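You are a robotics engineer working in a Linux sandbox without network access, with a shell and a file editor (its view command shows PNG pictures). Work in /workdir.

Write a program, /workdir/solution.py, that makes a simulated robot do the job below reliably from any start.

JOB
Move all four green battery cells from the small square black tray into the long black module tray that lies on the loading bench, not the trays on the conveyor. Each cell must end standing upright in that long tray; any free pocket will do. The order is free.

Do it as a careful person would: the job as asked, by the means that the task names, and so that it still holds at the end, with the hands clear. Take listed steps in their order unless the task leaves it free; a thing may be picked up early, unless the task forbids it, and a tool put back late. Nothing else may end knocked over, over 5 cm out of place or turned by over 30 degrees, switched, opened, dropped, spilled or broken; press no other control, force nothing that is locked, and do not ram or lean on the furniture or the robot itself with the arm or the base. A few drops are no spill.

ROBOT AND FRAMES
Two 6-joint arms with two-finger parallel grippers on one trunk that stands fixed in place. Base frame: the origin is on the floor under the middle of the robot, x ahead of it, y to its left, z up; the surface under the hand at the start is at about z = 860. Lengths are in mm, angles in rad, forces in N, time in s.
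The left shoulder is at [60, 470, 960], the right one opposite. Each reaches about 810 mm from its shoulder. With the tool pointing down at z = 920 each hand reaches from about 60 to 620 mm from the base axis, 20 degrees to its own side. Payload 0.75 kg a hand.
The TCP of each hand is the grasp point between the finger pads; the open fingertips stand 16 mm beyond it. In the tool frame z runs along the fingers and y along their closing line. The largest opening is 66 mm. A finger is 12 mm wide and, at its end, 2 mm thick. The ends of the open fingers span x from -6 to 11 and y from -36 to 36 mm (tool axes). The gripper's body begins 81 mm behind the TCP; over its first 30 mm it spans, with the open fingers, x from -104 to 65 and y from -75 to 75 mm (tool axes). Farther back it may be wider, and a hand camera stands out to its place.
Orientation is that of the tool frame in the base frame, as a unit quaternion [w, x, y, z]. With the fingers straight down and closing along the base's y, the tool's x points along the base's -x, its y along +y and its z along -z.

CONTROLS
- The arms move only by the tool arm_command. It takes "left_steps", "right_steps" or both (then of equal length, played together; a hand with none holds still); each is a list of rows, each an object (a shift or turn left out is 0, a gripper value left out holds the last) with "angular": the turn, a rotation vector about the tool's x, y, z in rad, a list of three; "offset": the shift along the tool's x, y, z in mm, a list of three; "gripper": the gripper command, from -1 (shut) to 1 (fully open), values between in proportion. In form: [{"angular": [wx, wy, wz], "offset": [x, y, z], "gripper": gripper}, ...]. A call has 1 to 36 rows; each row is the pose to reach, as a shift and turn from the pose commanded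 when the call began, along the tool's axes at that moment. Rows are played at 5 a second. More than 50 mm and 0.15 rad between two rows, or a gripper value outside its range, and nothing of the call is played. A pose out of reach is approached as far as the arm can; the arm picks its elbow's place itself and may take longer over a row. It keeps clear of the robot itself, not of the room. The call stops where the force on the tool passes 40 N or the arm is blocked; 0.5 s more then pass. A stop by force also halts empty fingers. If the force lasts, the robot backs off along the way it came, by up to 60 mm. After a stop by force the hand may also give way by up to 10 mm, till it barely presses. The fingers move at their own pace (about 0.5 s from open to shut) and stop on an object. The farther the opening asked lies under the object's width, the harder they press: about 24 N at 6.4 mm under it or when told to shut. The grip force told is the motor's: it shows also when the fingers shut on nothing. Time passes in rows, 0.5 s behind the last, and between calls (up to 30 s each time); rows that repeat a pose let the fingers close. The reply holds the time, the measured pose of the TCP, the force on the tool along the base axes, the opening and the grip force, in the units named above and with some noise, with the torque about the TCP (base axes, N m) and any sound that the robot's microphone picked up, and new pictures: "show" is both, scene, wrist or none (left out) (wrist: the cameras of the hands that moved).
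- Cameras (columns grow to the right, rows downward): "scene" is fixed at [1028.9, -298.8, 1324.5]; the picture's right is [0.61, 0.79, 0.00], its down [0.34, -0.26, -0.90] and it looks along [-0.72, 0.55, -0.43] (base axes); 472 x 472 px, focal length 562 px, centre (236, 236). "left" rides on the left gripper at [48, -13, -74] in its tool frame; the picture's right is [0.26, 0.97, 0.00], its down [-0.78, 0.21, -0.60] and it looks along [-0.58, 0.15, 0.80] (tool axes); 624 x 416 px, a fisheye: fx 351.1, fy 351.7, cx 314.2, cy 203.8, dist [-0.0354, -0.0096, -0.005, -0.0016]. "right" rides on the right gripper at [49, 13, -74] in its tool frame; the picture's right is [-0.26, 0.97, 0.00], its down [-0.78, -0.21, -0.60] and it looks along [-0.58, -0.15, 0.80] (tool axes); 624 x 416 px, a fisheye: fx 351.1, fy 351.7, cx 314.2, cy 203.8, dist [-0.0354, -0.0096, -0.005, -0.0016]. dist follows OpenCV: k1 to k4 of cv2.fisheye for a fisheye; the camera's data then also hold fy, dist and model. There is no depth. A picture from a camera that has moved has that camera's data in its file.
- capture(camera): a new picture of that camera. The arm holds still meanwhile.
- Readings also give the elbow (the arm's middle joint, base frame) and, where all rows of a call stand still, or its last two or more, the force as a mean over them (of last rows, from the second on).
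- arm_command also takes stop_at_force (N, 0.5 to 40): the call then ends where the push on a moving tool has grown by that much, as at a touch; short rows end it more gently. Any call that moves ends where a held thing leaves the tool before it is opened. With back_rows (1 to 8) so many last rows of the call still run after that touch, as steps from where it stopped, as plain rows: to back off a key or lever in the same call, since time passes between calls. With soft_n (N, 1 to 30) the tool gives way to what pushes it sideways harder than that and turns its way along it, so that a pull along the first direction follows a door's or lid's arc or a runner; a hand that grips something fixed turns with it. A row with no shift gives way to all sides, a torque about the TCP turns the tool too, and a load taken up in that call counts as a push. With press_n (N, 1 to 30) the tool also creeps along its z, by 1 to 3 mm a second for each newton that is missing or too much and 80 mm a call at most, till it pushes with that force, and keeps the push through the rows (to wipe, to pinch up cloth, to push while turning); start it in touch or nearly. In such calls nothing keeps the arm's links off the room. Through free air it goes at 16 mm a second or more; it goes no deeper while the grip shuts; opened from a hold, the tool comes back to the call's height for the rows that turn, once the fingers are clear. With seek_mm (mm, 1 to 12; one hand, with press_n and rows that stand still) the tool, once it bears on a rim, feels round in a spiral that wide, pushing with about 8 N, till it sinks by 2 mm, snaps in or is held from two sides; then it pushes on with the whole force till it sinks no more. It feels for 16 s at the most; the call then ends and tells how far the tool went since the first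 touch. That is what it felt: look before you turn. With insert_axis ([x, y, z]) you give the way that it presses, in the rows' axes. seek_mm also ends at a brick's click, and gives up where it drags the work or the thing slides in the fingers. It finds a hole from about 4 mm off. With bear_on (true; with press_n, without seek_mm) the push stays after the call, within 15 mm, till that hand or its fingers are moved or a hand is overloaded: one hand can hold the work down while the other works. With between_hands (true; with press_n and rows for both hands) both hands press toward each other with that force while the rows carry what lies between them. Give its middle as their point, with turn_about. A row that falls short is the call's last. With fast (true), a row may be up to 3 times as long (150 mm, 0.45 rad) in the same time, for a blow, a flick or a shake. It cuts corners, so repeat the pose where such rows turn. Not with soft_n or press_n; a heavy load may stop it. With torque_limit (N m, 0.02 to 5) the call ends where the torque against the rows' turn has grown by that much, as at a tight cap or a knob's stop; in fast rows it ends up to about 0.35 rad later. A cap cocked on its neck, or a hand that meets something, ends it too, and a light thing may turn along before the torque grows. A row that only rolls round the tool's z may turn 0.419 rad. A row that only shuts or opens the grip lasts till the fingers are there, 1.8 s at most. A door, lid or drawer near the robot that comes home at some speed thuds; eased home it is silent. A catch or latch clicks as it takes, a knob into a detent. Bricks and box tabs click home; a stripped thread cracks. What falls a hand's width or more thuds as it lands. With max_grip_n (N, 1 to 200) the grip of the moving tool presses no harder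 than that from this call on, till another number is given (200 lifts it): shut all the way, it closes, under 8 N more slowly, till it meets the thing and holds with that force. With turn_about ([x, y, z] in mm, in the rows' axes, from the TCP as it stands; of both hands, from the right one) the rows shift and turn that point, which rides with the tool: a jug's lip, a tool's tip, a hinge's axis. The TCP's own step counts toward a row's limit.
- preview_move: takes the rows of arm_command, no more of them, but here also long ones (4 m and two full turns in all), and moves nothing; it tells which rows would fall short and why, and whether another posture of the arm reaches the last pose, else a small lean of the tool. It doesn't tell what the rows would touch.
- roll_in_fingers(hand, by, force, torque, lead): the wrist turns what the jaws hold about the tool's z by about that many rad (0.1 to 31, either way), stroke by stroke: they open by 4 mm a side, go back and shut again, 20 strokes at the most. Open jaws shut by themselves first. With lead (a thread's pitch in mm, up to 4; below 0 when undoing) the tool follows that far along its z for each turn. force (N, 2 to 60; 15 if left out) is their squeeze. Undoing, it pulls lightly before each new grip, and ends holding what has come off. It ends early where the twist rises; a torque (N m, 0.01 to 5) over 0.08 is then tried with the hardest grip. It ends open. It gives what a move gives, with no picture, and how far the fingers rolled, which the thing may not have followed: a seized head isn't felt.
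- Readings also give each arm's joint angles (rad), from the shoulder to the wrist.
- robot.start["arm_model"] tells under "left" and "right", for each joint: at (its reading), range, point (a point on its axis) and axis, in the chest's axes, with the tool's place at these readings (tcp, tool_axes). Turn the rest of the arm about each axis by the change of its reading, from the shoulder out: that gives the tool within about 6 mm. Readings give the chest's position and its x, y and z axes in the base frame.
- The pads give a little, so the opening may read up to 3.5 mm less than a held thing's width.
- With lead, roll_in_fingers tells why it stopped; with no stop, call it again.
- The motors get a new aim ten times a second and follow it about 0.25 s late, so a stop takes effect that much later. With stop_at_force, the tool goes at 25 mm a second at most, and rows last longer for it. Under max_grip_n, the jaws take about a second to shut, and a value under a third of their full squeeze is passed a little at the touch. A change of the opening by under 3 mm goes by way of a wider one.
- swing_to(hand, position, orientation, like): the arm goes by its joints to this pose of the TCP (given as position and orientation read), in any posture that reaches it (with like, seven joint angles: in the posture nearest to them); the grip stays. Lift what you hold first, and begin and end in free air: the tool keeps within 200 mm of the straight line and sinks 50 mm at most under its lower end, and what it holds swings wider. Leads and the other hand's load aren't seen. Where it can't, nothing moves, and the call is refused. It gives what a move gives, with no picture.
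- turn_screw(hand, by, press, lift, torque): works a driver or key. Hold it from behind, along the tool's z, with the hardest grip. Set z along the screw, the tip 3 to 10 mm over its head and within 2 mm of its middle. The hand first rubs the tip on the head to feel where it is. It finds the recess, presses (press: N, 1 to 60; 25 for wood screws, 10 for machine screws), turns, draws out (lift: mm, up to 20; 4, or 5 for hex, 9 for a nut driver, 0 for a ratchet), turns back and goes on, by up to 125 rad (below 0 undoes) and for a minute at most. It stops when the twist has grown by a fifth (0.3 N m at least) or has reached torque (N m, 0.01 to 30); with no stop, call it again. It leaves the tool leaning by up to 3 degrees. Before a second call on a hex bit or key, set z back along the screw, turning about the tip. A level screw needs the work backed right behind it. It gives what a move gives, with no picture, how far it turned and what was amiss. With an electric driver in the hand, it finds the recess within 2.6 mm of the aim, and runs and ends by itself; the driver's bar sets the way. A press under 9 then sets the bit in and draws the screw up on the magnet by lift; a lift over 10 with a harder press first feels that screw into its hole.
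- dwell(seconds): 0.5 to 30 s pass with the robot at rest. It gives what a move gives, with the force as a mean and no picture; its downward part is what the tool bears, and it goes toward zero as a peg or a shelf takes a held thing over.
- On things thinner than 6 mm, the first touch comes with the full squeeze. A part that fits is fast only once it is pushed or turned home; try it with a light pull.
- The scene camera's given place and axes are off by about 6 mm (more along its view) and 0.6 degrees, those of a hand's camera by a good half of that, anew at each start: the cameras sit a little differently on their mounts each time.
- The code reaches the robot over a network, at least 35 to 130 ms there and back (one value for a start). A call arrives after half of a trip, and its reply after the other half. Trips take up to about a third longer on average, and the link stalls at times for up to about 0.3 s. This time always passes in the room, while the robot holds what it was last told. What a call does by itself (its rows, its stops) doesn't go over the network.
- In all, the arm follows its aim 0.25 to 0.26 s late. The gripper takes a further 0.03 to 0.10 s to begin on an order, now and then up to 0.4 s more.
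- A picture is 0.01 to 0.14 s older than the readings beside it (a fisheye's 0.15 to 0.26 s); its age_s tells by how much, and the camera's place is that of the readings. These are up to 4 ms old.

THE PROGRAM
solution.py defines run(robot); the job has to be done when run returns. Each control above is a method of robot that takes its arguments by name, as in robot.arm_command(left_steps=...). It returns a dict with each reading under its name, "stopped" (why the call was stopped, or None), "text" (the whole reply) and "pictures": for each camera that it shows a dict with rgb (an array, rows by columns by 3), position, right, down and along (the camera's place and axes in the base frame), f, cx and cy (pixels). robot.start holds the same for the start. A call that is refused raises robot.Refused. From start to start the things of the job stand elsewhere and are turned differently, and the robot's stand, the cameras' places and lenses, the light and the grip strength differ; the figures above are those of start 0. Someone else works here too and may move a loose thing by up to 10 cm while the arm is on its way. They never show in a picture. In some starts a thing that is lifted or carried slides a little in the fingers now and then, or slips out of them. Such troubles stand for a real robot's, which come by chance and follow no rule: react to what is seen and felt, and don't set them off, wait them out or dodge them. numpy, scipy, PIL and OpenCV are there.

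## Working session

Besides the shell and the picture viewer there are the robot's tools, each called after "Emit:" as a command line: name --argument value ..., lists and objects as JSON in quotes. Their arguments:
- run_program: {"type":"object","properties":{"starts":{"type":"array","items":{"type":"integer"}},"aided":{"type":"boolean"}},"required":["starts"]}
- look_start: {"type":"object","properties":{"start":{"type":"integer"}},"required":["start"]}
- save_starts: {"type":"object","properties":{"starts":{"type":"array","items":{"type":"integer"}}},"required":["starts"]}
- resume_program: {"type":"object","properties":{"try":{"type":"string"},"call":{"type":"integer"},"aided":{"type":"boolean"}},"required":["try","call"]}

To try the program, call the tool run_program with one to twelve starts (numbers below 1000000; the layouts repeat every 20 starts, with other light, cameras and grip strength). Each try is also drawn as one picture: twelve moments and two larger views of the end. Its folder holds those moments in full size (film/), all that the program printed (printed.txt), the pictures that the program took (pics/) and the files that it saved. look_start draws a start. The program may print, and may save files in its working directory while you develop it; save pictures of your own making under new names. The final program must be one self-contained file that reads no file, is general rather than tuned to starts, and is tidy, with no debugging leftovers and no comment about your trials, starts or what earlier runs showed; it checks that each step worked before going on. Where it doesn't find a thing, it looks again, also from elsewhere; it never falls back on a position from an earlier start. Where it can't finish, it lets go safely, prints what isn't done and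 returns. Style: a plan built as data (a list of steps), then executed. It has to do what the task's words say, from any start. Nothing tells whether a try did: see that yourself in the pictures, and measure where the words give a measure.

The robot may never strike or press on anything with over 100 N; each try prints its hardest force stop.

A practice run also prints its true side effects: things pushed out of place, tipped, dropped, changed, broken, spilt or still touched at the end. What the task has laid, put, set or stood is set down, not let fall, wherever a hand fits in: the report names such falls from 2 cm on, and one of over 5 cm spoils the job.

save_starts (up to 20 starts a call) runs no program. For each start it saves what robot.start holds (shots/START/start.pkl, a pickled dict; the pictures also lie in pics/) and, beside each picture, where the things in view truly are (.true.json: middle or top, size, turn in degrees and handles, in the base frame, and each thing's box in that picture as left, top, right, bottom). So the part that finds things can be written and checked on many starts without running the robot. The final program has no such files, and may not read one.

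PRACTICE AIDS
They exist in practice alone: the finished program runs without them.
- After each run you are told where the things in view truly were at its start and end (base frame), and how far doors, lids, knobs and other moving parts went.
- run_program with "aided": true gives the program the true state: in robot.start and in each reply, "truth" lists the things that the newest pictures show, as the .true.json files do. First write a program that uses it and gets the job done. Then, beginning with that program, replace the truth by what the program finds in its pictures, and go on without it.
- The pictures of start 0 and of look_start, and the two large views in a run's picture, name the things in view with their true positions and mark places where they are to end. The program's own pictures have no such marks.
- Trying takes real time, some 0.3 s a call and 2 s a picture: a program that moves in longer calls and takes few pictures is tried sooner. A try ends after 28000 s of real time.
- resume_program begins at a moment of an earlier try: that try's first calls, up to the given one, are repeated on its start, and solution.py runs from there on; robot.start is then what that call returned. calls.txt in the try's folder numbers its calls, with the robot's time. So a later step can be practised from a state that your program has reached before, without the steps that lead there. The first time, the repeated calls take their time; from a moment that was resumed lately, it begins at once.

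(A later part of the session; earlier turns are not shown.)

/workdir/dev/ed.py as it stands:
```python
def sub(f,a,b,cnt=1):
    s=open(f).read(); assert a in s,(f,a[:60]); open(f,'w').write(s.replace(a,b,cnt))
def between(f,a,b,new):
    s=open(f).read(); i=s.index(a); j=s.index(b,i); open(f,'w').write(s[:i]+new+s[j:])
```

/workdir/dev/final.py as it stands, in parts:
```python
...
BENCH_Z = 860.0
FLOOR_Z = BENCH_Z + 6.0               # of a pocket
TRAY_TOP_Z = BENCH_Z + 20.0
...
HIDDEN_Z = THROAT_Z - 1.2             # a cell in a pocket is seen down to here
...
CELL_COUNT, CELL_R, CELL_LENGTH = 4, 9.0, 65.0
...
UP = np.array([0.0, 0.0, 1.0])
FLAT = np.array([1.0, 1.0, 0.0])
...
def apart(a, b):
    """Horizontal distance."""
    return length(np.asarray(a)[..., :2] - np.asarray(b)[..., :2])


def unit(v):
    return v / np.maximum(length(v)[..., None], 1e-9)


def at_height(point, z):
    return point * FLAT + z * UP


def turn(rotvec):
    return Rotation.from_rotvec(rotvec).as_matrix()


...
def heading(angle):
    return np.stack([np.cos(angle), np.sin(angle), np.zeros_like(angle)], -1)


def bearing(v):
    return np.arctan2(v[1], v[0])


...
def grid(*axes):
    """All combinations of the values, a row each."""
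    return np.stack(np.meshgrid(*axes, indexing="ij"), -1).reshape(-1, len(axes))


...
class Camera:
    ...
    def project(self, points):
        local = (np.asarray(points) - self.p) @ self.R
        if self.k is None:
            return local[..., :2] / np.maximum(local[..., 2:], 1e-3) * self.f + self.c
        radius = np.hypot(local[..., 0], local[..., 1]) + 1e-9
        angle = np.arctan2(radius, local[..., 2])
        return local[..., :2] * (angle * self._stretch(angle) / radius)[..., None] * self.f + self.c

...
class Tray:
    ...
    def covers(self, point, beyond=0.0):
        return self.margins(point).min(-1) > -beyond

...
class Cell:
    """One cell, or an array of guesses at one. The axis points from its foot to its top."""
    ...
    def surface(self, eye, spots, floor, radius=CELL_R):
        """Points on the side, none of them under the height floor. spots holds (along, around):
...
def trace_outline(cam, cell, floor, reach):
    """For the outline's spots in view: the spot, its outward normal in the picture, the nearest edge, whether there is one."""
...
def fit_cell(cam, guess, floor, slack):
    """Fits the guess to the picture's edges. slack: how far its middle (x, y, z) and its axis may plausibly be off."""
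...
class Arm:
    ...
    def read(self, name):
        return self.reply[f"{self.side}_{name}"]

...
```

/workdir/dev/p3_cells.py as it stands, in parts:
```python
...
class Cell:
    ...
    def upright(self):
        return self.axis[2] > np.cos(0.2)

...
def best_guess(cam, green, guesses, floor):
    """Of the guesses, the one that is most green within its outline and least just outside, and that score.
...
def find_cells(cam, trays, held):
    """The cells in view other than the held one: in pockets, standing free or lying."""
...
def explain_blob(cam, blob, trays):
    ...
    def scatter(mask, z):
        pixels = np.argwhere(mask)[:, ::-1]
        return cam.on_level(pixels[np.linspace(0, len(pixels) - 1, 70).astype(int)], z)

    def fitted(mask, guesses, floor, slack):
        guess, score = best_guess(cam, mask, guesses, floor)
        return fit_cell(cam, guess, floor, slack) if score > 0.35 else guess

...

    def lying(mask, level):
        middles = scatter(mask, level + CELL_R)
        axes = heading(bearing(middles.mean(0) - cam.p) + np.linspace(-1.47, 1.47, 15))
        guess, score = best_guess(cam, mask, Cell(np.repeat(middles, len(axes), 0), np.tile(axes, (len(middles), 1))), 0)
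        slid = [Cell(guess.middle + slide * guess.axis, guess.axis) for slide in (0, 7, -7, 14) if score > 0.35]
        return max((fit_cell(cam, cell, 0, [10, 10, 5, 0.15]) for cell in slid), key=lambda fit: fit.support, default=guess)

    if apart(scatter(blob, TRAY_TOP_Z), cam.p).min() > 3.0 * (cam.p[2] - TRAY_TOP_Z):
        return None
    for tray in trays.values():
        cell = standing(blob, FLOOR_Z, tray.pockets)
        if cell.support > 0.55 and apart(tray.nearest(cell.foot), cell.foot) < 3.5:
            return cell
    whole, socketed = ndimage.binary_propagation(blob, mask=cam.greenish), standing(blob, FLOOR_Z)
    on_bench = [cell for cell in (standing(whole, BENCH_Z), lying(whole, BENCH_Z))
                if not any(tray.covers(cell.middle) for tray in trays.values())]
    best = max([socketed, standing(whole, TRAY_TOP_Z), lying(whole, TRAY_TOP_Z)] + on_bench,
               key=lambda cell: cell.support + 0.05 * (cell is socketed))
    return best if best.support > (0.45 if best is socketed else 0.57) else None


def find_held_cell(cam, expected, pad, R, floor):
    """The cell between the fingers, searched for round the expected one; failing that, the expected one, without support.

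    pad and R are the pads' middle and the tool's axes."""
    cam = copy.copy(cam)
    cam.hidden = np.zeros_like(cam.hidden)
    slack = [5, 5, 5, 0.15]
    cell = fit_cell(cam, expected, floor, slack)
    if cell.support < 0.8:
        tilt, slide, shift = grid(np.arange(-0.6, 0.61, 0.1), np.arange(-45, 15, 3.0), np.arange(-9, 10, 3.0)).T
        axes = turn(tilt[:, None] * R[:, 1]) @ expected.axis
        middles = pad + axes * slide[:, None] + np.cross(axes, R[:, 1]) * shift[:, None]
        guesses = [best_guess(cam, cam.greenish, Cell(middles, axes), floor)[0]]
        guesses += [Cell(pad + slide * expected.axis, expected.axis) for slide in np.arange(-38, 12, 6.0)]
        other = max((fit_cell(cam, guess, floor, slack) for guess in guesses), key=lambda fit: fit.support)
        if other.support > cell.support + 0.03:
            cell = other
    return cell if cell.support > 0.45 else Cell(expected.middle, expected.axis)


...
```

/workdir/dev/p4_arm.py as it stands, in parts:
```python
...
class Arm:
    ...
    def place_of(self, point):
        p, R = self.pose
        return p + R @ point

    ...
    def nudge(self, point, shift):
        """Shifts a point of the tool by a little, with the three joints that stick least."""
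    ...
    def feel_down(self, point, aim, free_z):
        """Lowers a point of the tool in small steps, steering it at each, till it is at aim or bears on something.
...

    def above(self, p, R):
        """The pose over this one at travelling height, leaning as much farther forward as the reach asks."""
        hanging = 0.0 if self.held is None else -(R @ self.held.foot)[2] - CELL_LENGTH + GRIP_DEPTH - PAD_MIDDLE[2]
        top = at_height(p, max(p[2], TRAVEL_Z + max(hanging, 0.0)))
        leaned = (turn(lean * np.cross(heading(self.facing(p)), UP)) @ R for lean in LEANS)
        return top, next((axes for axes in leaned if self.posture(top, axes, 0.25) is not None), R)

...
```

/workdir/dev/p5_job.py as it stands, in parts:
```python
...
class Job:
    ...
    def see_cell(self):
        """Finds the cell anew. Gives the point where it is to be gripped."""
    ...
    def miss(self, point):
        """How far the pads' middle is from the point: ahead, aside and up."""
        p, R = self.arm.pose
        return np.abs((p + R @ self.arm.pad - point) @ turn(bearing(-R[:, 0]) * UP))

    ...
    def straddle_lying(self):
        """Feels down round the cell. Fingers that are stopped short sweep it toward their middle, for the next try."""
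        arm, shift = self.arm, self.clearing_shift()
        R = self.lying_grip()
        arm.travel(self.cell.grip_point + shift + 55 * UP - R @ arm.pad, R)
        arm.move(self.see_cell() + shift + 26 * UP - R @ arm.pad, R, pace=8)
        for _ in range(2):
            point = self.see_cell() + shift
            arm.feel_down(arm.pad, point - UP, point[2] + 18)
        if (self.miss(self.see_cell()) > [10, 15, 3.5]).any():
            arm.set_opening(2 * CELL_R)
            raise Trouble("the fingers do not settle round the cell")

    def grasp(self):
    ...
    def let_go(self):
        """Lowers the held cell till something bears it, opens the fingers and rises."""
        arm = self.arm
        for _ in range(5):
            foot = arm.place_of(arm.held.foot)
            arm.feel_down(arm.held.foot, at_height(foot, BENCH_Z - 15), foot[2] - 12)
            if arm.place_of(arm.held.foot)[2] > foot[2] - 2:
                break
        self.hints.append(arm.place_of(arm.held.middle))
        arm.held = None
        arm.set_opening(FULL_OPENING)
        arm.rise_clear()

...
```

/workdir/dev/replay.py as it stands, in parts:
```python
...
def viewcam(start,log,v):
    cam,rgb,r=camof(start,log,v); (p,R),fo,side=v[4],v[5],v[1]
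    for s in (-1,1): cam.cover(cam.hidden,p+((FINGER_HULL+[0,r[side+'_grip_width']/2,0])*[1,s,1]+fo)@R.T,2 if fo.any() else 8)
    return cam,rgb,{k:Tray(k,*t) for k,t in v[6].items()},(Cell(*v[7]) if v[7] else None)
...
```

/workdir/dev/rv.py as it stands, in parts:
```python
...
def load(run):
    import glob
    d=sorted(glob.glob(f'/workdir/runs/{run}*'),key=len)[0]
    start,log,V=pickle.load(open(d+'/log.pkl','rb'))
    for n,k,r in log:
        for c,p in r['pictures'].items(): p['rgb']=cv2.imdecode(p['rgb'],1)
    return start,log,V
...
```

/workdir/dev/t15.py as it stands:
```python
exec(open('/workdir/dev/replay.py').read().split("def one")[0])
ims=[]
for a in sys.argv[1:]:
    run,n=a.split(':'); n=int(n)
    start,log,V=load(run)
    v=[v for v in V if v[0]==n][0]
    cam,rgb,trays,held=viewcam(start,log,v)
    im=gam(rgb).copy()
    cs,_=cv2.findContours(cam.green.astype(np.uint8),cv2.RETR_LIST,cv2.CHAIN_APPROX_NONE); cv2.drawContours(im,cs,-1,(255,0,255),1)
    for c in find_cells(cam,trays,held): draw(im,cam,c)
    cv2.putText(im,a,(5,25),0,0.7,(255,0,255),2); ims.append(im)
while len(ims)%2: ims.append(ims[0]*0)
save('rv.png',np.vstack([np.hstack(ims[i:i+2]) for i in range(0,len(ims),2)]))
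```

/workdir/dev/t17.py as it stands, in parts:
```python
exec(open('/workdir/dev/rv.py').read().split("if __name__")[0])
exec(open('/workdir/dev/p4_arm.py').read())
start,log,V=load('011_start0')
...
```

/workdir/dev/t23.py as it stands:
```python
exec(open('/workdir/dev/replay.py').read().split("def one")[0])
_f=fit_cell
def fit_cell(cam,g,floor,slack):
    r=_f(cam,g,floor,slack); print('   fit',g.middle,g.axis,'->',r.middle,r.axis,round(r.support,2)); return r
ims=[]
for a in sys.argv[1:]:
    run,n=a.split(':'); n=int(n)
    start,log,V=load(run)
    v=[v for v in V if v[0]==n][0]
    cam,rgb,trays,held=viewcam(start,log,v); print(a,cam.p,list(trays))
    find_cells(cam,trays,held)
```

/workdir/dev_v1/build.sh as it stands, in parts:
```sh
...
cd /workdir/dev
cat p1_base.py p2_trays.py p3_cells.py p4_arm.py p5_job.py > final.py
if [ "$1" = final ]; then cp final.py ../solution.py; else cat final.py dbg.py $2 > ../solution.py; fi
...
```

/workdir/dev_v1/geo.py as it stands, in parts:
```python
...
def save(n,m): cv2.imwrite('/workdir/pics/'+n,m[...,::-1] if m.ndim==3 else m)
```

```bash
cd /workdir/dev && export OMP_NUM_THREADS=1 OPENBLAS_NUM_THREADS=1 && cut -c1-170 /workdir/runs/014_start2/trace.txt | grep -v nudge | grep -B16 "no cell to be" | cut -c1-200; echo ....; cut -c1-170 /workdir/runs/014_start9/trace.txt | grep -v nudge | grep -B9 -E "no longer|left the tool"; python3 t23.py 014_start2:398
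```

```text
    cells [331.  499.7 869.1] -0.02/0.91;
!! TROUBLE the left arm was stopped: stopped in row 1 (left hand): the force on the tool passed its limit at 42 N (the readings are from after the stop); the commanded po
  move #268 l t 404.4 [ 327.4  504.5 1000. ] err [-2.  -1.7 -4.1] rot [-0.2  1.  -0. ] lean 26 F [0.3, 0.9, -9.9]
PLAN
SURVEY
  move #270 l t 408.7 [ 271.3  496.6 1060. ] err [-0.2  0.8  3.2] rot [ 0.3 -0.5 -0.2] lean 0 F [12.0, 3.3, 4.9]
  look #271 l 22 {'square': [313.0, 203.0]} rise 2.8 [-2.6 -2.2  0.6]
    cells [323.  498.2 869.6] -0.07/0.91; [477.7 184.3 898.5] 1.00/0.77;
  move #272 l t 413.0 [ 422.4  291.9 1060. ] err [-0.6  1.6 -3.7] rot [0.4 0.8 0.1] lean 0 F [-16.5, 8.7, -8.2]
  look #273 l 83 {'long': [519.0, 201.0], 'square': [310.0, 206.0]} rise 2.7 [-2.6 -2.1  0.6]
    cells [513.5 386.  898.5] 1.00/0.82; [483.2 262.3 898.5] 1.00/0.79;
EXECUTE
FIND [477.7 184.3 898.5]
  move #275 l t 417.3 [ 444.   207.4 1020. ] err [ 0.5  1.4 -1.8] rot [ 0.3 -0.2  0.1] lean 0 F [-18.4, 12.6, -7.3]
  look #276 l 100 {'long': [519.0, 202.0]} rise 2.4 [-2.4 -2.1  0.6]
    cells [483.1 262.3 898.5] 1.00/0.77; [513.  386.4 898.5] 1.00/0.81; [472.8 188.8 898.5] 1.00/0.77;
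!! TROUBLE no cell to be moved is near [478. 184. 898.]
--
    cells [322.4 500.7 869.4] -0.02/0.91;
!! TROUBLE the left arm was stopped: stopped in row 1 (left hand): the force on the tool passed its limit at 48 N (the readings are from after the stop); the commanded po
  move #313 l t 473.8 [ 316.4  506.2 1000. ] err [-1.5 -0.1 -4.7] rot [-0.4  0.8  0.2] lean 25 F [-0.6, 0.3, -10.9]
PLAN
SURVEY
  move #315 l t 479.9 [ 430.  217. 1060.] err [ 0.4  0.1 -3.9] rot [ 1.4 -0.1 -0.1] lean 0 F [-18.3, 12.7, -10.2]
  look #316 l 93 {'long': [519.0, 201.0]} rise 2.4 [-2.5 -2.2  0.9]
    cells [514.7 385.8 898.5] 1.00/0.83; [483.6 262.  898.5] 1.00/0.74; [472.8 188.7 898.5] 1.00/0.69;
  move #317 l t 483.8 [ 368.3  437.  1060. ] err [ 2.7 -1.3 -1.4] rot [-0.6 -0.1 -0.3] lean 0 F [15.3, -0.9, 8.3]
  look #318 l 60 {'long': [520.0, 200.0], 'square': [310.0, 205.0]} rise 4.2 [-2.9 -1.9  0.9]
    cells [473.2 187.  898.5] 1.00/0.87; [315.2 500.1 870.5] -0.01/0.81; [511.9 385.2 912.5] 1.00/0.57;
EXECUTE
FIND [511.9 385.2 912.5]
  move #320 l t 488.5 [ 471.7  392.8 1020. ] err [-3.3  0.7 -2. ] rot [0.2 0.7 0.3] lean 0 F [-16.6, 2.9, -6.0]
  look #321 l 68 {'long': [520.0, 201.0]} rise 3.5 [-2.8 -1.9  0.9]
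    cells [484.1 262.  898.5] 1.00/0.88; [514.  385.3 898.5] 1.00/0.79; [473.9 187.7 898.5] 1.00/0.82;
!! TROUBLE no cell to be moved is near [512. 385. 913.]
....
  move #212 r t 313.3 [ 495.8 -265.9  980. ] err [-0.7 -0.9  4.1] rot [ 0.1 -0.6  0.1] lean 20 F [2.2, -0.9, 7.4]
  look #213 r 58 {'long': [628.0, -78.0], 'square': [374.0, -125.0]} rise -9.2 [ 5.7  0.7 -0.8]
    cells [ 556.5 -224.7  892.8] -0.01/0.80; [ 562.9 -159.6  898.5] 1.00/0.82; [ 616.1 -262.9  898.5] 1.00/0.78;
   is_top False
  move #215 r t 317.8 [ 495.  -266.8 1000. ] err [ 0.   0.4 -4.7] rot [-0.1  0.5 -0.1] lean 21 F [1.8, 1.6, -9.1]
  move #216 r t 319.3 [ 558.4 -221.4 1000. ] err [ 0.7 -1.2  3. ] rot [ 0.5 -0.3 -0. ] lean 8 F [-22.1, -10.3, -7.7]
  move #217 r t 320.8 [ 558.4 -221.4  955.4] err [ 0.4 -0.2  1.5] rot [-0.4 -0.2 -0.1] lean 0 F [-26.4, -13.0, -7.3]
  look #218 r 47 {'long': [612.0, -67.0]} rise -4.6 [ 5.2  1.6 -0.8]
    cells [ 613.4 -252.4  898.5] 1.00/0.64; [ 552.6 -152.7  898.5] 1.00/0.68;
!! TROUBLE the cell is no longer where it was
--
  move #584 r t 944.5 [ 298.8 -424.8  953.7] err [ 2.6 -0.4  1.4] rot [0.  0.1 0.1] lean 20 F [-0.6, 0.8, 7.7]
  look #585 r 1 {} rise -5.5 [ 5.4  1.3 -1. ]
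    cells [ 297.8 -496.9  863.8] 0.01/0.82;
   is_top False
  move #587 r t 949.0 [ 301.6 -426.2 1000. ] err [-2.2 -0.1  2.3] rot [ 0.   0.1 -0.4] lean 20 F [3.3, -0.7, -9.5]
  move #588 r t 952.2 [ 300.1 -501.5 1000. ] err [ 1.5  1.  -2. ] rot [0.6 0.2 0. ] lean 30 F [3.0, 0.1, 4.6]
  move #589 r t 953.8 [ 300.1 -501.5  925.5] err [1.6 0.1 0. ] rot [ 0.4 -0.3 -0.2] lean 30 F [-0.3, -1.9, 6.5]
  look #590 r 0 {} rise -5.5 [ 5.4  1.3 -1. ]
    cells [ 335.4 -591.5  869.1] -0.01/0.80;
!! TROUBLE the cell is no longer where it was
--
  move #609 r t 990.5 [ 334.2 -592.2  900.3] err [0.  1.  0.6] rot [-0.  -0.1 -0.1] lean 0 F [-0.6, -1.0, 7.5]
  look #610 r 0 {} rise -5.6 [ 5.4  1.4 -1. ]
    cells [ 332.4 -589.4  866.3] -0.02/0.89;
  look #624 r 0 {} rise -5.6 [ 5.4  1.4 -1. ]
    cells [ 331.9 -591.4  866.7] -0.01/0.88;
  look #625 r 0 {} rise -5.6 [ 5.4  1.4 -1. ]
    cells [ 331.8 -591.5  866.6] -0.01/0.86;
LIFT
  move #627 r t 1016.0 [ 334.6 -594.1  897.6] err [-1.3  2.3 -2. ] rot [0.4 0.5 0.1] lean 6 F [2.0, -0.4, -11.7]
!! TROUBLE the right arm was stopped: stopped in row 7 (right hand): the held thing left the tool; the commanded pose is now the measured one
014_start2:398 [279.43 443.78 990.63] ['long']
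   fit [334.74 461.74 898.5 ] [0. 0. 1.] -> [336.21 459.02 898.5 ] [ 0.01 -0.    1.  ] 0.28
   fit [335.51 459.42 892.5 ] [0. 0. 1.] -> [335.71 458.81 892.44] [-0.07 -0.04  1.  ] 0.48
   fit [348.5 460.3 869. ] [1.   0.02 0.  ] -> [341.39 458.19 879.7 ] [ 0.98  0.02 -0.19] 0.17
   fit [355.5  460.46 869.  ] [1.   0.02 0.  ] -> [355.5  460.46 869.  ] [1.   0.02 0.  ] 0.0
   fit [341.5  460.14 869.  ] [1.   0.02 0.  ] -> [345.37 459.71 874.57] [ 0.98 -0.02 -0.22] 0.21
   fit [362.5  460.62 869.  ] [1.   0.02 0.  ] -> [362.5  460.62 869.  ] [1.   0.02 0.  ] 0.0
   fit [330.11 457.   912.5 ] [0. 0. 1.] -> [329.77 456.21 912.35] [-0. -0.  1.] 0.41
   fit [333.39 458.83 889.  ] [1.   0.02 0.  ] -> [307.47 454.36 912.83] [0.99 0.09 0.11] 0.39
   fit [340.39 458.99 889.  ] [1.   0.02 0.  ] -> [345.57 457.5  896.78] [0.98 0.08 0.2 ] 0.18
   fit [326.39 458.67 889.  ] [1.   0.02 0.  ] -> [326.39 458.67 889.  ] [1.   0.02 0.  ] 0.0
   fit [347.39 459.15 889.  ] [1.   0.02 0.  ] -> [347.39 459.15 889.  ] [1.   0.02 0.  ] 0.0
   fit [517.56 387.64 898.5 ] [0. 0. 1.] -> [520.23 386.37 898.5 ] [-0.   -0.01  1.  ] 0.75
```

```bash
cd /workdir/dev && export OMP_NUM_THREADS=1 OPENBLAS_NUM_THREADS=1 && python3 t15.py 014_start2:398 014_start9:218 014_start9:625 014_start9:590 014_start2:318 014_start2:271; python3 t23.py 014_start9:218
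```

```text
014_start9:218 [ 513.59 -240.5  1035.85] ['long']
   fit [ 541.8  -226.78  898.5 ] [0. 0. 1.] -> [ 541.35 -227.75  898.51] [0.04 0.03 1.  ] 0.31
   fit [ 547.65 -222.56  898.5 ] [0. 0. 1.] -> [ 547.76 -222.01  898.5 ] [0.   0.01 1.  ] 0.34
   fit [ 545.67 -225.45  892.5 ] [0. 0. 1.] -> [ 543.19 -226.09  892.51] [0.05 0.05 1.  ] 0.43
   fit [ 565.57 -206.26  869.  ] [0.84 0.53 0.  ] -> [ 565.92 -204.72  864.18] [0.83 0.56 0.01] 0.27
   fit [ 571.48 -202.51  869.  ] [0.84 0.53 0.  ] -> [ 579.32 -195.54  873.65] [0.8  0.6  0.04] 0.08
   fit [ 559.65 -210.    869.  ] [0.84 0.53 0.  ] -> [ 558.74 -210.23  865.71] [0.79 0.54 0.29] 0.23
   fit [ 577.4  -198.77  869.  ] [0.84 0.53 0.  ] -> [ 577.4  -198.77  869.  ] [0.84 0.53 0.  ] 0.0
   fit [ 537.76 -229.16  912.5 ] [0. 0. 1.] -> [ 539.89 -229.03  912.52] [0.   0.01 1.  ] 0.39
   fit [ 555.35 -210.73  889.  ] [0.84 0.53 0.  ] -> [ 555.6  -211.25  883.29] [0.82 0.57 0.09] 0.38
   fit [ 561.26 -206.99  889.  ] [0.84 0.53 0.  ] -> [ 572.21 -199.99  881.65] [0.83 0.55 0.05] 0.08
   fit [ 549.43 -214.48  889.  ] [0.84 0.53 0.  ] -> [ 555.3  -211.19  884.08] [0.83 0.56 0.06] 0.35
   fit [ 567.18 -203.25  889.  ] [0.84 0.53 0.  ] -> [ 579.29 -195.17  882.64] [0.84 0.55 0.01] 0.11
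   fit [ 613.46 -252.74  898.5 ] [0. 0. 1.] -> [ 613.41 -252.43  898.5 ] [0.   0.01 1.  ] 0.64
   fit [ 553.4  -152.87  898.5 ] [0. 0. 1.] -> [ 552.64 -152.71  898.5 ] [-0.  0.  1.] 0.68
```

View /workdir/pics/rv.png

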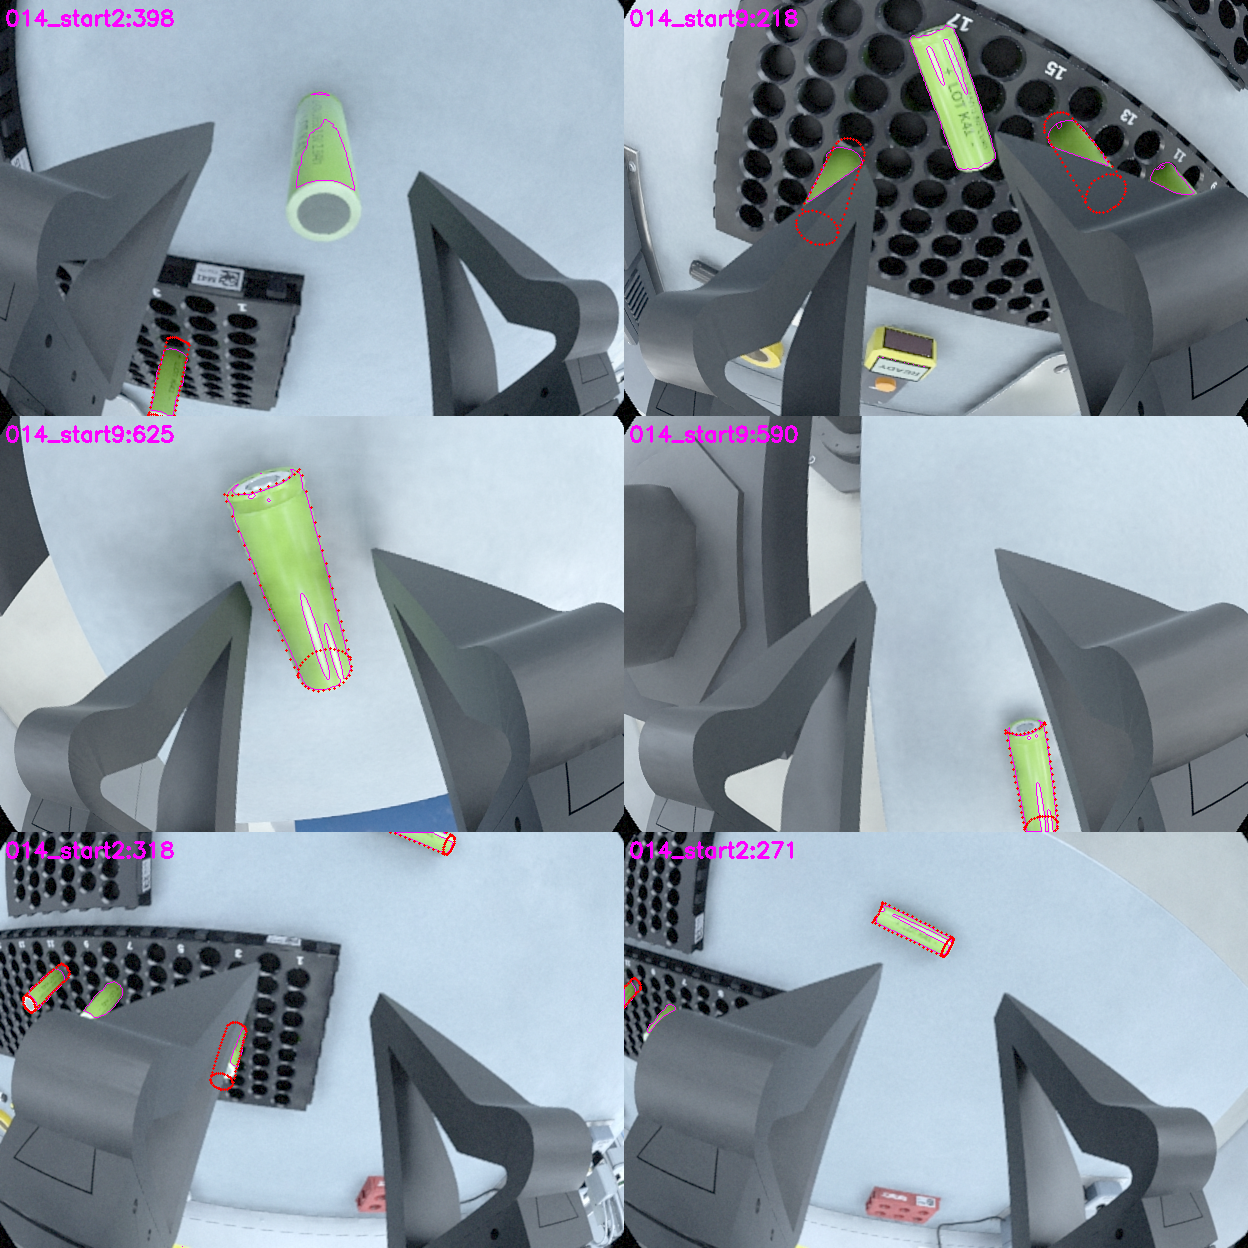

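```bash
cd /workdir/dev && export OMP_NUM_THREADS=1 OPENBLAS_NUM_THREADS=1 && cat > t26.py <<'EOF'
exec(open('/workdir/dev/replay.py').read().split("def one")[0])
ims=[]
for run,n,m,ax,sl,k in [('014_start9',218,[555.35,-210.73,889],[0.84,0.53,0],[10,10,5,0.15],3),('014_start9',218,[553.35,-213.73,894],[0.86,0.5,0],[10,10,5,0.15],3),('014_start2',398,[335.5,459.4,892.5],[0,0,1.],[10,10,0.2,0.03],3),('014_start2',398,[335.5,459.4,892.5],[0,0,1.],[10,10,5,0.1],3)]:
    start,log,V=load(run)
    v=[v for v in V if v[0]==n][0]
    cam,rgb,trays,held=viewcam(start,log,v)
    g=Cell(np.array(m),unit(np.array(ax)))
    for c in (g,fit_cell(cam,g,0,sl)):
        print(run,n,c.middle,c.axis,c.support)
        u=cam.project(g.middle)
        M=np.array([[k,0,330-k*u[0]],[0,k,330-k*u[1]]])
        im=cv2.warpAffine(rgb,M,(660,660),flags=cv2.INTER_CUBIC)
        spots,normals,edges,found=trace_outline(cam,c,0,6)
        for q in cam.project(c.surface(cam.p,spots,0)): cv2.circle(im,tuple(np.rint(M@[*q,1]).astype(int).tolist()),2,(255,0,0),-1)
        for q in edges[found]: cv2.circle(im,tuple(np.rint(M@[*q,1]).astype(int).tolist()),2,(0,0,255),-1)
        ims.append(im[:,130:530])
save('rv.png',np.vstack([np.hstack(ims[i:i+4]) for i in range(0,len(ims),4)]))
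EOF
python3 t26.py
```

```text
014_start9 218 [ 555.35 -210.73  889.  ] [0.85 0.53 0.  ] 0.0
014_start9 218 [ 555.81 -211.16  882.81] [0.82 0.57 0.09] 0.36363636363636365
014_start9 218 [ 553.35 -213.73  894.  ] [0.86 0.5  0.  ] 0.0
014_start9 218 [ 555.28 -211.5   884.6 ] [0.82 0.57 0.05] 0.36363636363636365
014_start2 398 [335.5 459.4 892.5] [0. 0. 1.] 0.0
014_start2 398 [335.66 458.81 892.44] [-0.07 -0.04  1.  ] 0.48484848484848486
014_start2 398 [335.5 459.4 892.5] [0. 0. 1.] 0.0
014_start2 398 [332.95 457.58 899.28] [-0.11 -0.05  0.99] 0.42424242424242425
```

View /workdir/pics/rv.png

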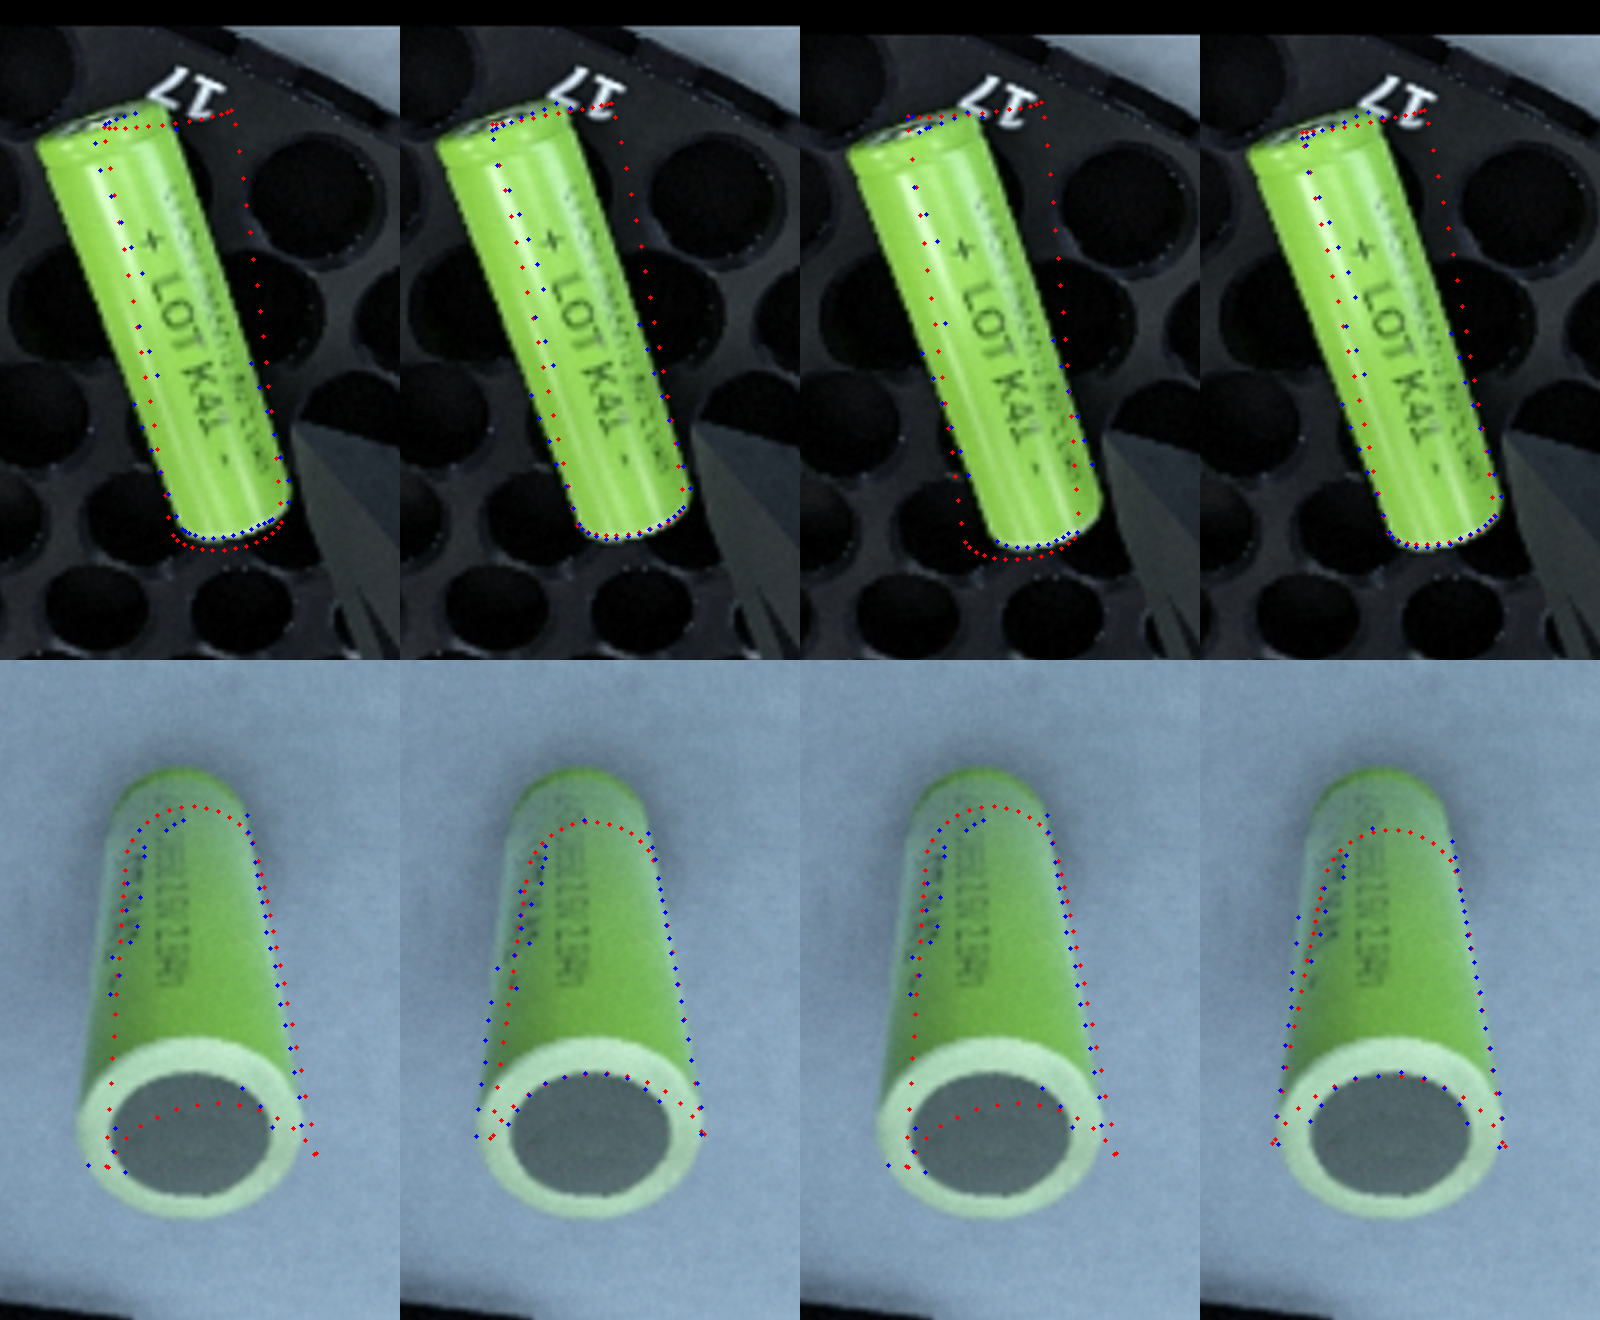

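```bash
cd /workdir/dev && export OMP_NUM_THREADS=1 OPENBLAS_NUM_THREADS=1 && cat > rp2.py <<'EOF'
# every view with an empty hand: count cells by kind and support
exec(open('/workdir/dev/replay.py').read().split("def one")[0])
def one(d):
    start,log,V=load(d.split('/')[-1]); out=[]; t=time.process_time()
    for v in V:
        if v[0]==0 or v[7] is not None: continue
        cam,rgb,trays,held=viewcam(start,log,v)
        for c in find_cells(cam,trays,held): out.append((d[-11:],v[0],*c.middle,c.axis[2],c.support,apart(c.middle,cam.p)))
    return out,time.process_time()-t
if __name__=='__main__':
    ds=[d for a in sys.argv[2:] for d in sorted(glob.glob('/workdir/runs/'+a+'*'))]
    R=mp.Pool(2).map(one,ds,1); L=[r for x in R for r in x[0]]; pickle.dump(L,open(sys.argv[1],'wb'))
    A=np.array([l[2:] for l in L]); up=A[:,3]>0.9
    for name,k in (('socketed',up&(abs(A[:,2]-898.5)<2)),('bench',up&(A[:,2]<895)),('on top',up&(A[:,2]>905)),('lying',~up)):
        print(name,k.sum(),'near',(k&(A[:,5]<130)).sum(),'support>0.7',(k&(A[:,4]>0.7)).sum(),'mean %.3f'%A[k,4].mean())
    print('cpu',sum(x[1] for x in R))
EOF
python3 rp2.py a.pkl 012 013 014; python3 - <<'EOF'
from ed import *
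between('p3_cells.py','    def fitted(mask, guesses','    if apart(scatter(blob, TRAY_TOP_Z)','''    def refined(mask, guesses, floor, yaws):
        guess, _ = best_guess(cam, mask, guesses, floor)
        moves = grid(np.arange(-6, 7, 2.0), np.arange(-6, 7, 2.0), yaws)
        return best_guess(cam, mask, Cell(guess.middle + moves * FLAT, turn(moves[:, 2:] * UP) @ guess.axis), floor)

    def socketed(pockets):
        guess, score = best_guess(cam, blob, Cell(at_height(pockets, FLOOR_Z + CELL_LENGTH / 2), np.tile(UP, (len(pockets), 1))), HIDDEN_Z)
        return fit_cell(cam, guess, HIDDEN_Z, [10, 10, 0.05, 0.01]) if score > 0.35 else guess

    def standing(mask, level):
        places = at_height(np.vstack([scatter(mask, level + z) for z in (25, 38, 52)]), level + CELL_LENGTH / 2)
        guess, score = refined(mask, Cell(places, np.tile(UP, (len(places), 1))), 0, [0])
        return fit_cell(cam, guess, 0, [10, 10, 0.2, 0.03]) if score > 0.35 else guess

    def lying(mask, level):
        middles = scatter(mask, level + CELL_R)
        axes = heading(bearing(middles.mean(0) - cam.p) + np.linspace(-1.47, 1.47, 15))
        guesses = Cell(np.repeat(middles, len(axes), 0), np.tile(axes, (len(middles), 1)))
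        guess, score = refined(mask, guesses, 0, np.linspace(-0.2, 0.2, 7))
        slid = [Cell(guess.middle + slide * guess.axis, guess.axis) for slide in (0, 7, -5) if score > 0.35]
        return max((fit_cell(cam, cell, 0, [10, 10, 5, 0.15]) for cell in slid), key=lambda fit: fit.support, default=guess)

''')
sub('p3_cells.py','cell = standing(blob, FLOOR_Z, tray.pockets)','cell = socketed(tray.pockets)')
between('p3_cells.py','    whole, socketed =','def find_held_cell','''    sunk = socketed(np.vstack([scatter(blob, FLOOR_Z + z) for z in (25, 38, 52)]))
    whole = ndimage.binary_propagation(blob, mask=cam.greenish)
    on_bench = [cell for cell in (standing(whole, BENCH_Z), standing(blob, BENCH_Z), lying(whole, BENCH_Z))
                if not any(tray.covers(cell.middle) for tray in trays.values())]
    best = max([sunk, standing(whole, TRAY_TOP_Z), lying(whole, TRAY_TOP_Z)] + on_bench,
               key=lambda cell: cell.support + 0.05 * (cell is sunk))
    return best if best.support > (0.45 if best is sunk else 0.57) else None


''')
EOF
python3 rp2.py b.pkl 012 013 014; python3 t23.py 014_start9:218 014_start2:398 | grep -E "start|0\.[6-9][0-9]?$"
```

```text
socketed 1805 near 773 support>0.7 1546 mean 0.784
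bench 70 near 60 support>0.7 62 mean 0.801
on top 130 near 117 support>0.7 122 mean 0.812
lying 617 near 447 support>0.7 607 mean 0.865
cpu 338.702667083
socketed 1802 near 770 support>0.7 1547 mean 0.785
bench 75 near 64 support>0.7 65 mean 0.801
on top 137 near 123 support>0.7 124 mean 0.805
lying 620 near 449 support>0.7 610 mean 0.864
cpu 362.632943662
014_start9:218 [ 513.59 -240.5  1035.85] ['long']
   fit [ 567.57 -206.26  869.  ] [0.77 0.64 0.  ] -> [ 553.88 -216.54  892.89] [ 0.74  0.67 -0.01] 0.67
   fit [ 563.74 -209.47  869.  ] [0.77 0.64 0.  ] -> [ 553.37 -216.95  893.37] [0.74 0.67 0.  ] 0.7
   fit [ 555.35 -214.73  889.  ] [0.77 0.64 0.  ] -> [ 554.85 -215.68  892.43] [ 0.74  0.66 -0.07] 0.88
   fit [ 560.71 -210.24  889.  ] [0.77 0.64 0.  ] -> [ 553.67 -216.69  893.2 ] [0.74 0.67 0.  ] 0.67
   fit [ 551.51 -217.95  889.  ] [0.77 0.64 0.  ] -> [ 554.86 -215.67  892.42] [ 0.74  0.66 -0.07] 0.85
   fit [ 613.46 -252.74  898.5 ] [0. 0. 1.] -> [ 613.41 -252.43  898.5 ] [0.   0.01 1.  ] 0.64
   fit [ 553.4  -152.87  898.5 ] [0. 0. 1.] -> [ 552.64 -152.71  898.5 ] [-0.  0.  1.] 0.68
014_start2:398 [279.43 443.78 990.63] ['long']
   fit [517.56 387.64 898.5 ] [0. 0. 1.] -> [520.23 386.37 898.5 ] [-0.   -0.01  1.  ] 0.75
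```

```bash
cd /workdir/dev && export OMP_NUM_THREADS=1 OPENBLAS_NUM_THREADS=1 && python3 t23.py 014_start2:398 | grep "0. 0. 1.\] ->"; python3 - <<'EOF'
import pickle,collections,numpy as np
for f in 'ab':
    L=pickle.load(open(f+'.pkl','rb'))
    print(collections.Counter(l[0] for l in L if l[5]>0.9 and l[4]>905))
A={(l[0],l[1],round(l[2]/15),round(l[3]/15)) for l in pickle.load(open('a.pkl','rb')) if l[5]>0.9 and l[4]>905}
for l in L:
    if l[5]>0.9 and l[4]>905 and (l[0][-10:] not in ('012_start1','012_start5') or l[6]<0.7): print(l[0],l[1],np.round(l[2:],2))
EOF
```

```text
   fit [334.74 461.74 898.5 ] [0. 0. 1.] -> [336.21 459.02 898.5 ] [ 0.01 -0.    1.  ] 0.28
   fit [335.51 459.42 892.5 ] [0. 0. 1.] -> [335.71 458.81 892.44] [-0.07 -0.04  1.  ] 0.48
   fit [344.93 460.95 892.5 ] [0. 0. 1.] -> [344.95 461.89 892.55] [ 0.06 -0.03  1.  ] 0.28
   fit [330.11 457.   912.5 ] [0. 0. 1.] -> [329.77 456.21 912.35] [-0. -0.  1.] 0.41
   fit [517.56 387.64 898.5 ] [0. 0. 1.] -> [520.23 386.37 898.5 ] [-0.   -0.01  1.  ] 0.75
Counter({'/012_start1': 71, '/012_start5': 37, '/013_start1': 7, '/013_start0': 5, '/013_start4': 3, '/013_start9': 3, '/012_start0': 2, '013_start11': 1, '/014_start2': 1})
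Counter({'/012_start1': 72, '/012_start5': 37, '/013_start1': 7, '/013_start0': 6, '/012_start0': 5, '/013_start4': 4, '/013_start9': 3, '013_start11': 1, '/013_start3': 1, '/014_start3': 1})
/012_start0 79 [2.6298e+02 5.1740e+01 9.1249e+02 1.0000e+00 6.5000e-01 8.0190e+01]
/012_start0 165 [4.9852e+02 1.9220e+02 9.1248e+02 9.7000e-01 7.0000e-01 1.0941e+02]
/012_start0 167 [5.0147e+02 1.9079e+02 9.1257e+02 1.0000e+00 5.9000e-01 1.0346e+02]
/012_start0 192 [4.9881e+02 1.9351e+02 9.1249e+02 9.7000e-01 7.4000e-01 1.0579e+02]
/012_start0 222 [2.3902e+02 5.4041e+02 9.1250e+02 1.0000e+00 6.5000e-01 2.3100e+01]
/012_start1 108 [ 3.5325e+02 -1.4956e+02  9.1250e+02  1.0000e+00  6.2000e-01  1.0874e+02]
/012_start1 374 [ 3.2215e+02 -1.6114e+02  9.1261e+02  1.0000e+00  6.6000e-01  5.6360e+01]
/012_start5 116 [3.7970e+02 2.3004e+02 9.1250e+02 1.0000e+00 5.8000e-01 3.8190e+01]
/013_start0 30 [4.5868e+02 2.7920e+02 9.1260e+02 1.0000e+00 8.1000e-01 9.8690e+01]
/013_start0 33 [4.5923e+02 2.7958e+02 9.1269e+02 1.0000e+00 8.0000e-01 9.3540e+01]
/013_start0 36 [4.5952e+02 2.7946e+02 9.1287e+02 1.0000e+00 8.8000e-01 4.3430e+01]
/013_start0 38 [4.5984e+02 2.7992e+02 9.1292e+02 1.0000e+00 9.0000e-01 4.5150e+01]
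/013_start0 40 [4.5997e+02 2.7958e+02 9.1272e+02 1.0000e+00 9.0000e-01 4.5780e+01]
/013_start0 127 [2.6227e+02 5.1770e+01 9.1249e+02 1.0000e+00 6.5000e-01 8.1280e+01]
/013_start1 29 [ 3.2124e+02 -1.5878e+02  9.1262e+02  1.0000e+00  7.6000e-01  1.0113e+02]
/013_start1 31 [ 3.2193e+02 -1.5772e+02  9.1263e+02  1.0000e+00  8.3000e-01  4.9500e+01]
/013_start1 34 [ 3.2109e+02 -1.5861e+02  9.1270e+02  1.0000e+00  8.2000e-01  9.0410e+01]
/013_start1 37 [ 3.2129e+02 -1.5837e+02  9.1293e+02  1.0000e+00  8.7000e-01  3.9680e+01]
/013_start1 39 [ 3.2106e+02 -1.5794e+02  9.1317e+02  1.0000e+00  8.9000e-01  4.2710e+01]
/013_start1 41 [ 3.2095e+02 -1.5806e+02  9.1290e+02  1.0000e+00  8.9000e-01  4.3000e+01]
/013_start1 43 [ 3.2086e+02 -1.5800e+02  9.1297e+02  1.0000e+00  9.0000e-01  4.3240e+01]
013_start11 9 [ 3.5121e+02 -5.1470e+01  9.1250e+02  1.0000e+00  6.7000e-01  1.9307e+02]
/013_start3 173 [ 4.8075e+02 -2.7930e+02  9.1274e+02  1.0000e+00  7.0000e-01  2.1809e+02]
/013_start4 155 [ 4.6216e+02 -2.5703e+02  9.1237e+02  9.9000e-01  6.1000e-01  2.2083e+02]
/013_start4 189 [ 4.6508e+02 -2.5258e+02  9.1250e+02  1.0000e+00  7.7000e-01  1.2043e+02]
/013_start4 191 [ 4.6457e+02 -2.5264e+02  9.1255e+02  1.0000e+00  8.0000e-01  1.2147e+02]
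/013_start4 205 [ 4.3229e+02 -3.2904e+02  9.1250e+02  1.0000e+00  6.0000e-01  1.8272e+02]
/013_start9 45 [ 4.2110e+02 -8.3180e+01  9.1249e+02  1.0000e+00  7.3000e-01  2.3671e+02]
/013_start9 235 [ 5.5428e+02 -2.3552e+02  9.1249e+02  1.0000e+00  7.0000e-01  4.6960e+01]
/013_start9 257 [ 5.4537e+02 -1.8124e+02  9.1250e+02  1.0000e+00  6.7000e-01  1.4998e+02]
/014_start3 155 [ 5.3727e+02 -2.8308e+02  9.1250e+02  1.0000e+00  7.4000e-01  2.7898e+02]
```

```bash
cd /workdir/dev && export OMP_NUM_THREADS=1 OPENBLAS_NUM_THREADS=1 && python3 - <<'EOF'
from ed import *
between('p3_cells.py','    def refined(mask, guesses','    if apart(scatter(blob, TRAY_TOP_Z)','''    def upright(places, level):
        return Cell(at_height(places, level + CELL_LENGTH / 2), np.tile(UP, (len(places), 1)))

    def socketed(places):
        guess, score = best_guess(cam, blob, upright(places, FLOOR_Z), HIDDEN_Z)
        return fit_cell(cam, guess, HIDDEN_Z, [10, 10, 0.05, 0.01]) if score > 0.35 else guess

    def loose(guesses, yaws, slack):
        guess, _ = best_guess(cam, whole, guesses, 0)
        moves = grid(np.arange(-6, 7, 2.0), np.arange(-6, 7, 2.0), yaws)
        guess, score = best_guess(cam, whole, Cell(guess.middle + moves * FLAT, turn(moves[:, 2:] * UP) @ guess.axis), 0)
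        away = unit((guess.middle - cam.p) * FLAT) if guess.upright else guess.axis
        fits = [fit_cell(cam, Cell(guess.middle + slide * away, guess.axis), 0, slack) for slide in (0, 6, -5) if score > 0.35]
        return max(fits, key=lambda fit: fit.support, default=guess)

    def standing(level):
        return loose(upright(np.vstack([scatter(whole, level + z) for z in (25, 38, 52)]), level), [0], [10, 10, 0.2, 0.03])

    def lying(level):
        middles = scatter(whole, level + CELL_R)
        axes = heading(bearing(middles.mean(0) - cam.p) + np.linspace(-1.47, 1.47, 15))
        guesses = Cell(np.repeat(middles, len(axes), 0), np.tile(axes, (len(middles), 1)))
        return loose(guesses, np.linspace(-0.2, 0.2, 7), [10, 10, 5, 0.15])

''')
between('p3_cells.py','    on_bench = [cell for','    return best if best.support > (0.45','''    on_bench = [cell for cell in (standing(BENCH_Z), lying(BENCH_Z)) if not any(tray.covers(cell.middle) for tray in trays.values())]
    best = max([sunk, standing(TRAY_TOP_Z), lying(TRAY_TOP_Z)] + on_bench, key=lambda cell: cell.support + 0.05 * (cell is sunk))
''')
f='p4_arm.py'
sub(f,'''    def above(self, p, R):''','''    def ease_off(self, point, by):
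        """Takes back the push on what a point of the tool bears on, till that point has risen by so much."""
        z = self.place_of(point)[2]
        for _ in range(8):
            if self.place_of(point)[2] < z + by:
                self.nudge(point, 1.5 * UP)

    def above(self, p, R):''')
f='p5_job.py'
sub(f,'''        for _ in range(2):
            point = self.see_cell() + shift
            arm.feel_down(arm.pad, point - UP, point[2] + 18)
        if (self.miss(self.see_cell()) > [10, 15, 3.5]).any():
''','''        for _ in range(2):
            point = self.see_cell() + shift
            if self.miss(point)[2] > 4:
                arm.feel_down(arm.pad, point - 2 * UP, point[2] + 18)
                arm.ease_off(arm.pad, 0.7)
        if (self.miss(self.see_cell()) > [10, 15, 4]).any():
''')
sub(f,'''                break
        self.hints.append(arm.place_of(arm.held.middle))
''','''                break
        arm.ease_off(arm.held.foot, 0.2)
        self.hints.append(arm.place_of(arm.held.middle))
''')
EOF
python3 t23.py 014_start2:398 | grep "0. 0. 1.\] ->"; python3 rp2.py c.pkl 012 013 014
```

```text
   fit [334.74 461.74 898.5 ] [0. 0. 1.] -> [336.21 459.02 898.5 ] [ 0.01 -0.    1.  ] 0.28
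   fit [335.51 459.42 892.5 ] [0. 0. 1.] -> [335.71 458.81 892.44] [-0.07 -0.04  1.  ] 0.48
   fit [341.29 461.03 892.5 ] [0. 0. 1.] -> [341.68 461.44 892.49] [0.06 0.02 1.  ] 0.27
   fit [330.7  458.08 892.5 ] [0. 0. 1.] -> [330.09 456.35 892.5 ] [-0.01 -0.    1.  ] 0.87
   fit [330.11 457.   912.5 ] [0. 0. 1.] -> [329.77 456.21 912.35] [-0. -0.  1.] 0.41
   fit [335.91 458.51 912.5 ] [0. 0. 1.] -> [330.34 456.45 912.56] [0.01 0.01 1.  ] 0.32
   fit [325.27 455.74 912.5 ] [0. 0. 1.] -> [326.51 455.85 912.23] [0.07 0.02 1.  ] 0.42
   fit [517.56 387.64 898.5 ] [0. 0. 1.] -> [520.23 386.37 898.5 ] [-0.   -0.01  1.  ] 0.75
socketed 1803 near 773 support>0.7 1550 mean 0.785
bench 77 near 66 support>0.7 70 mean 0.822
on top 143 near 125 support>0.7 130 mean 0.808
lying 619 near 449 support>0.7 608 mean 0.864
cpu 415.23166650900004
```

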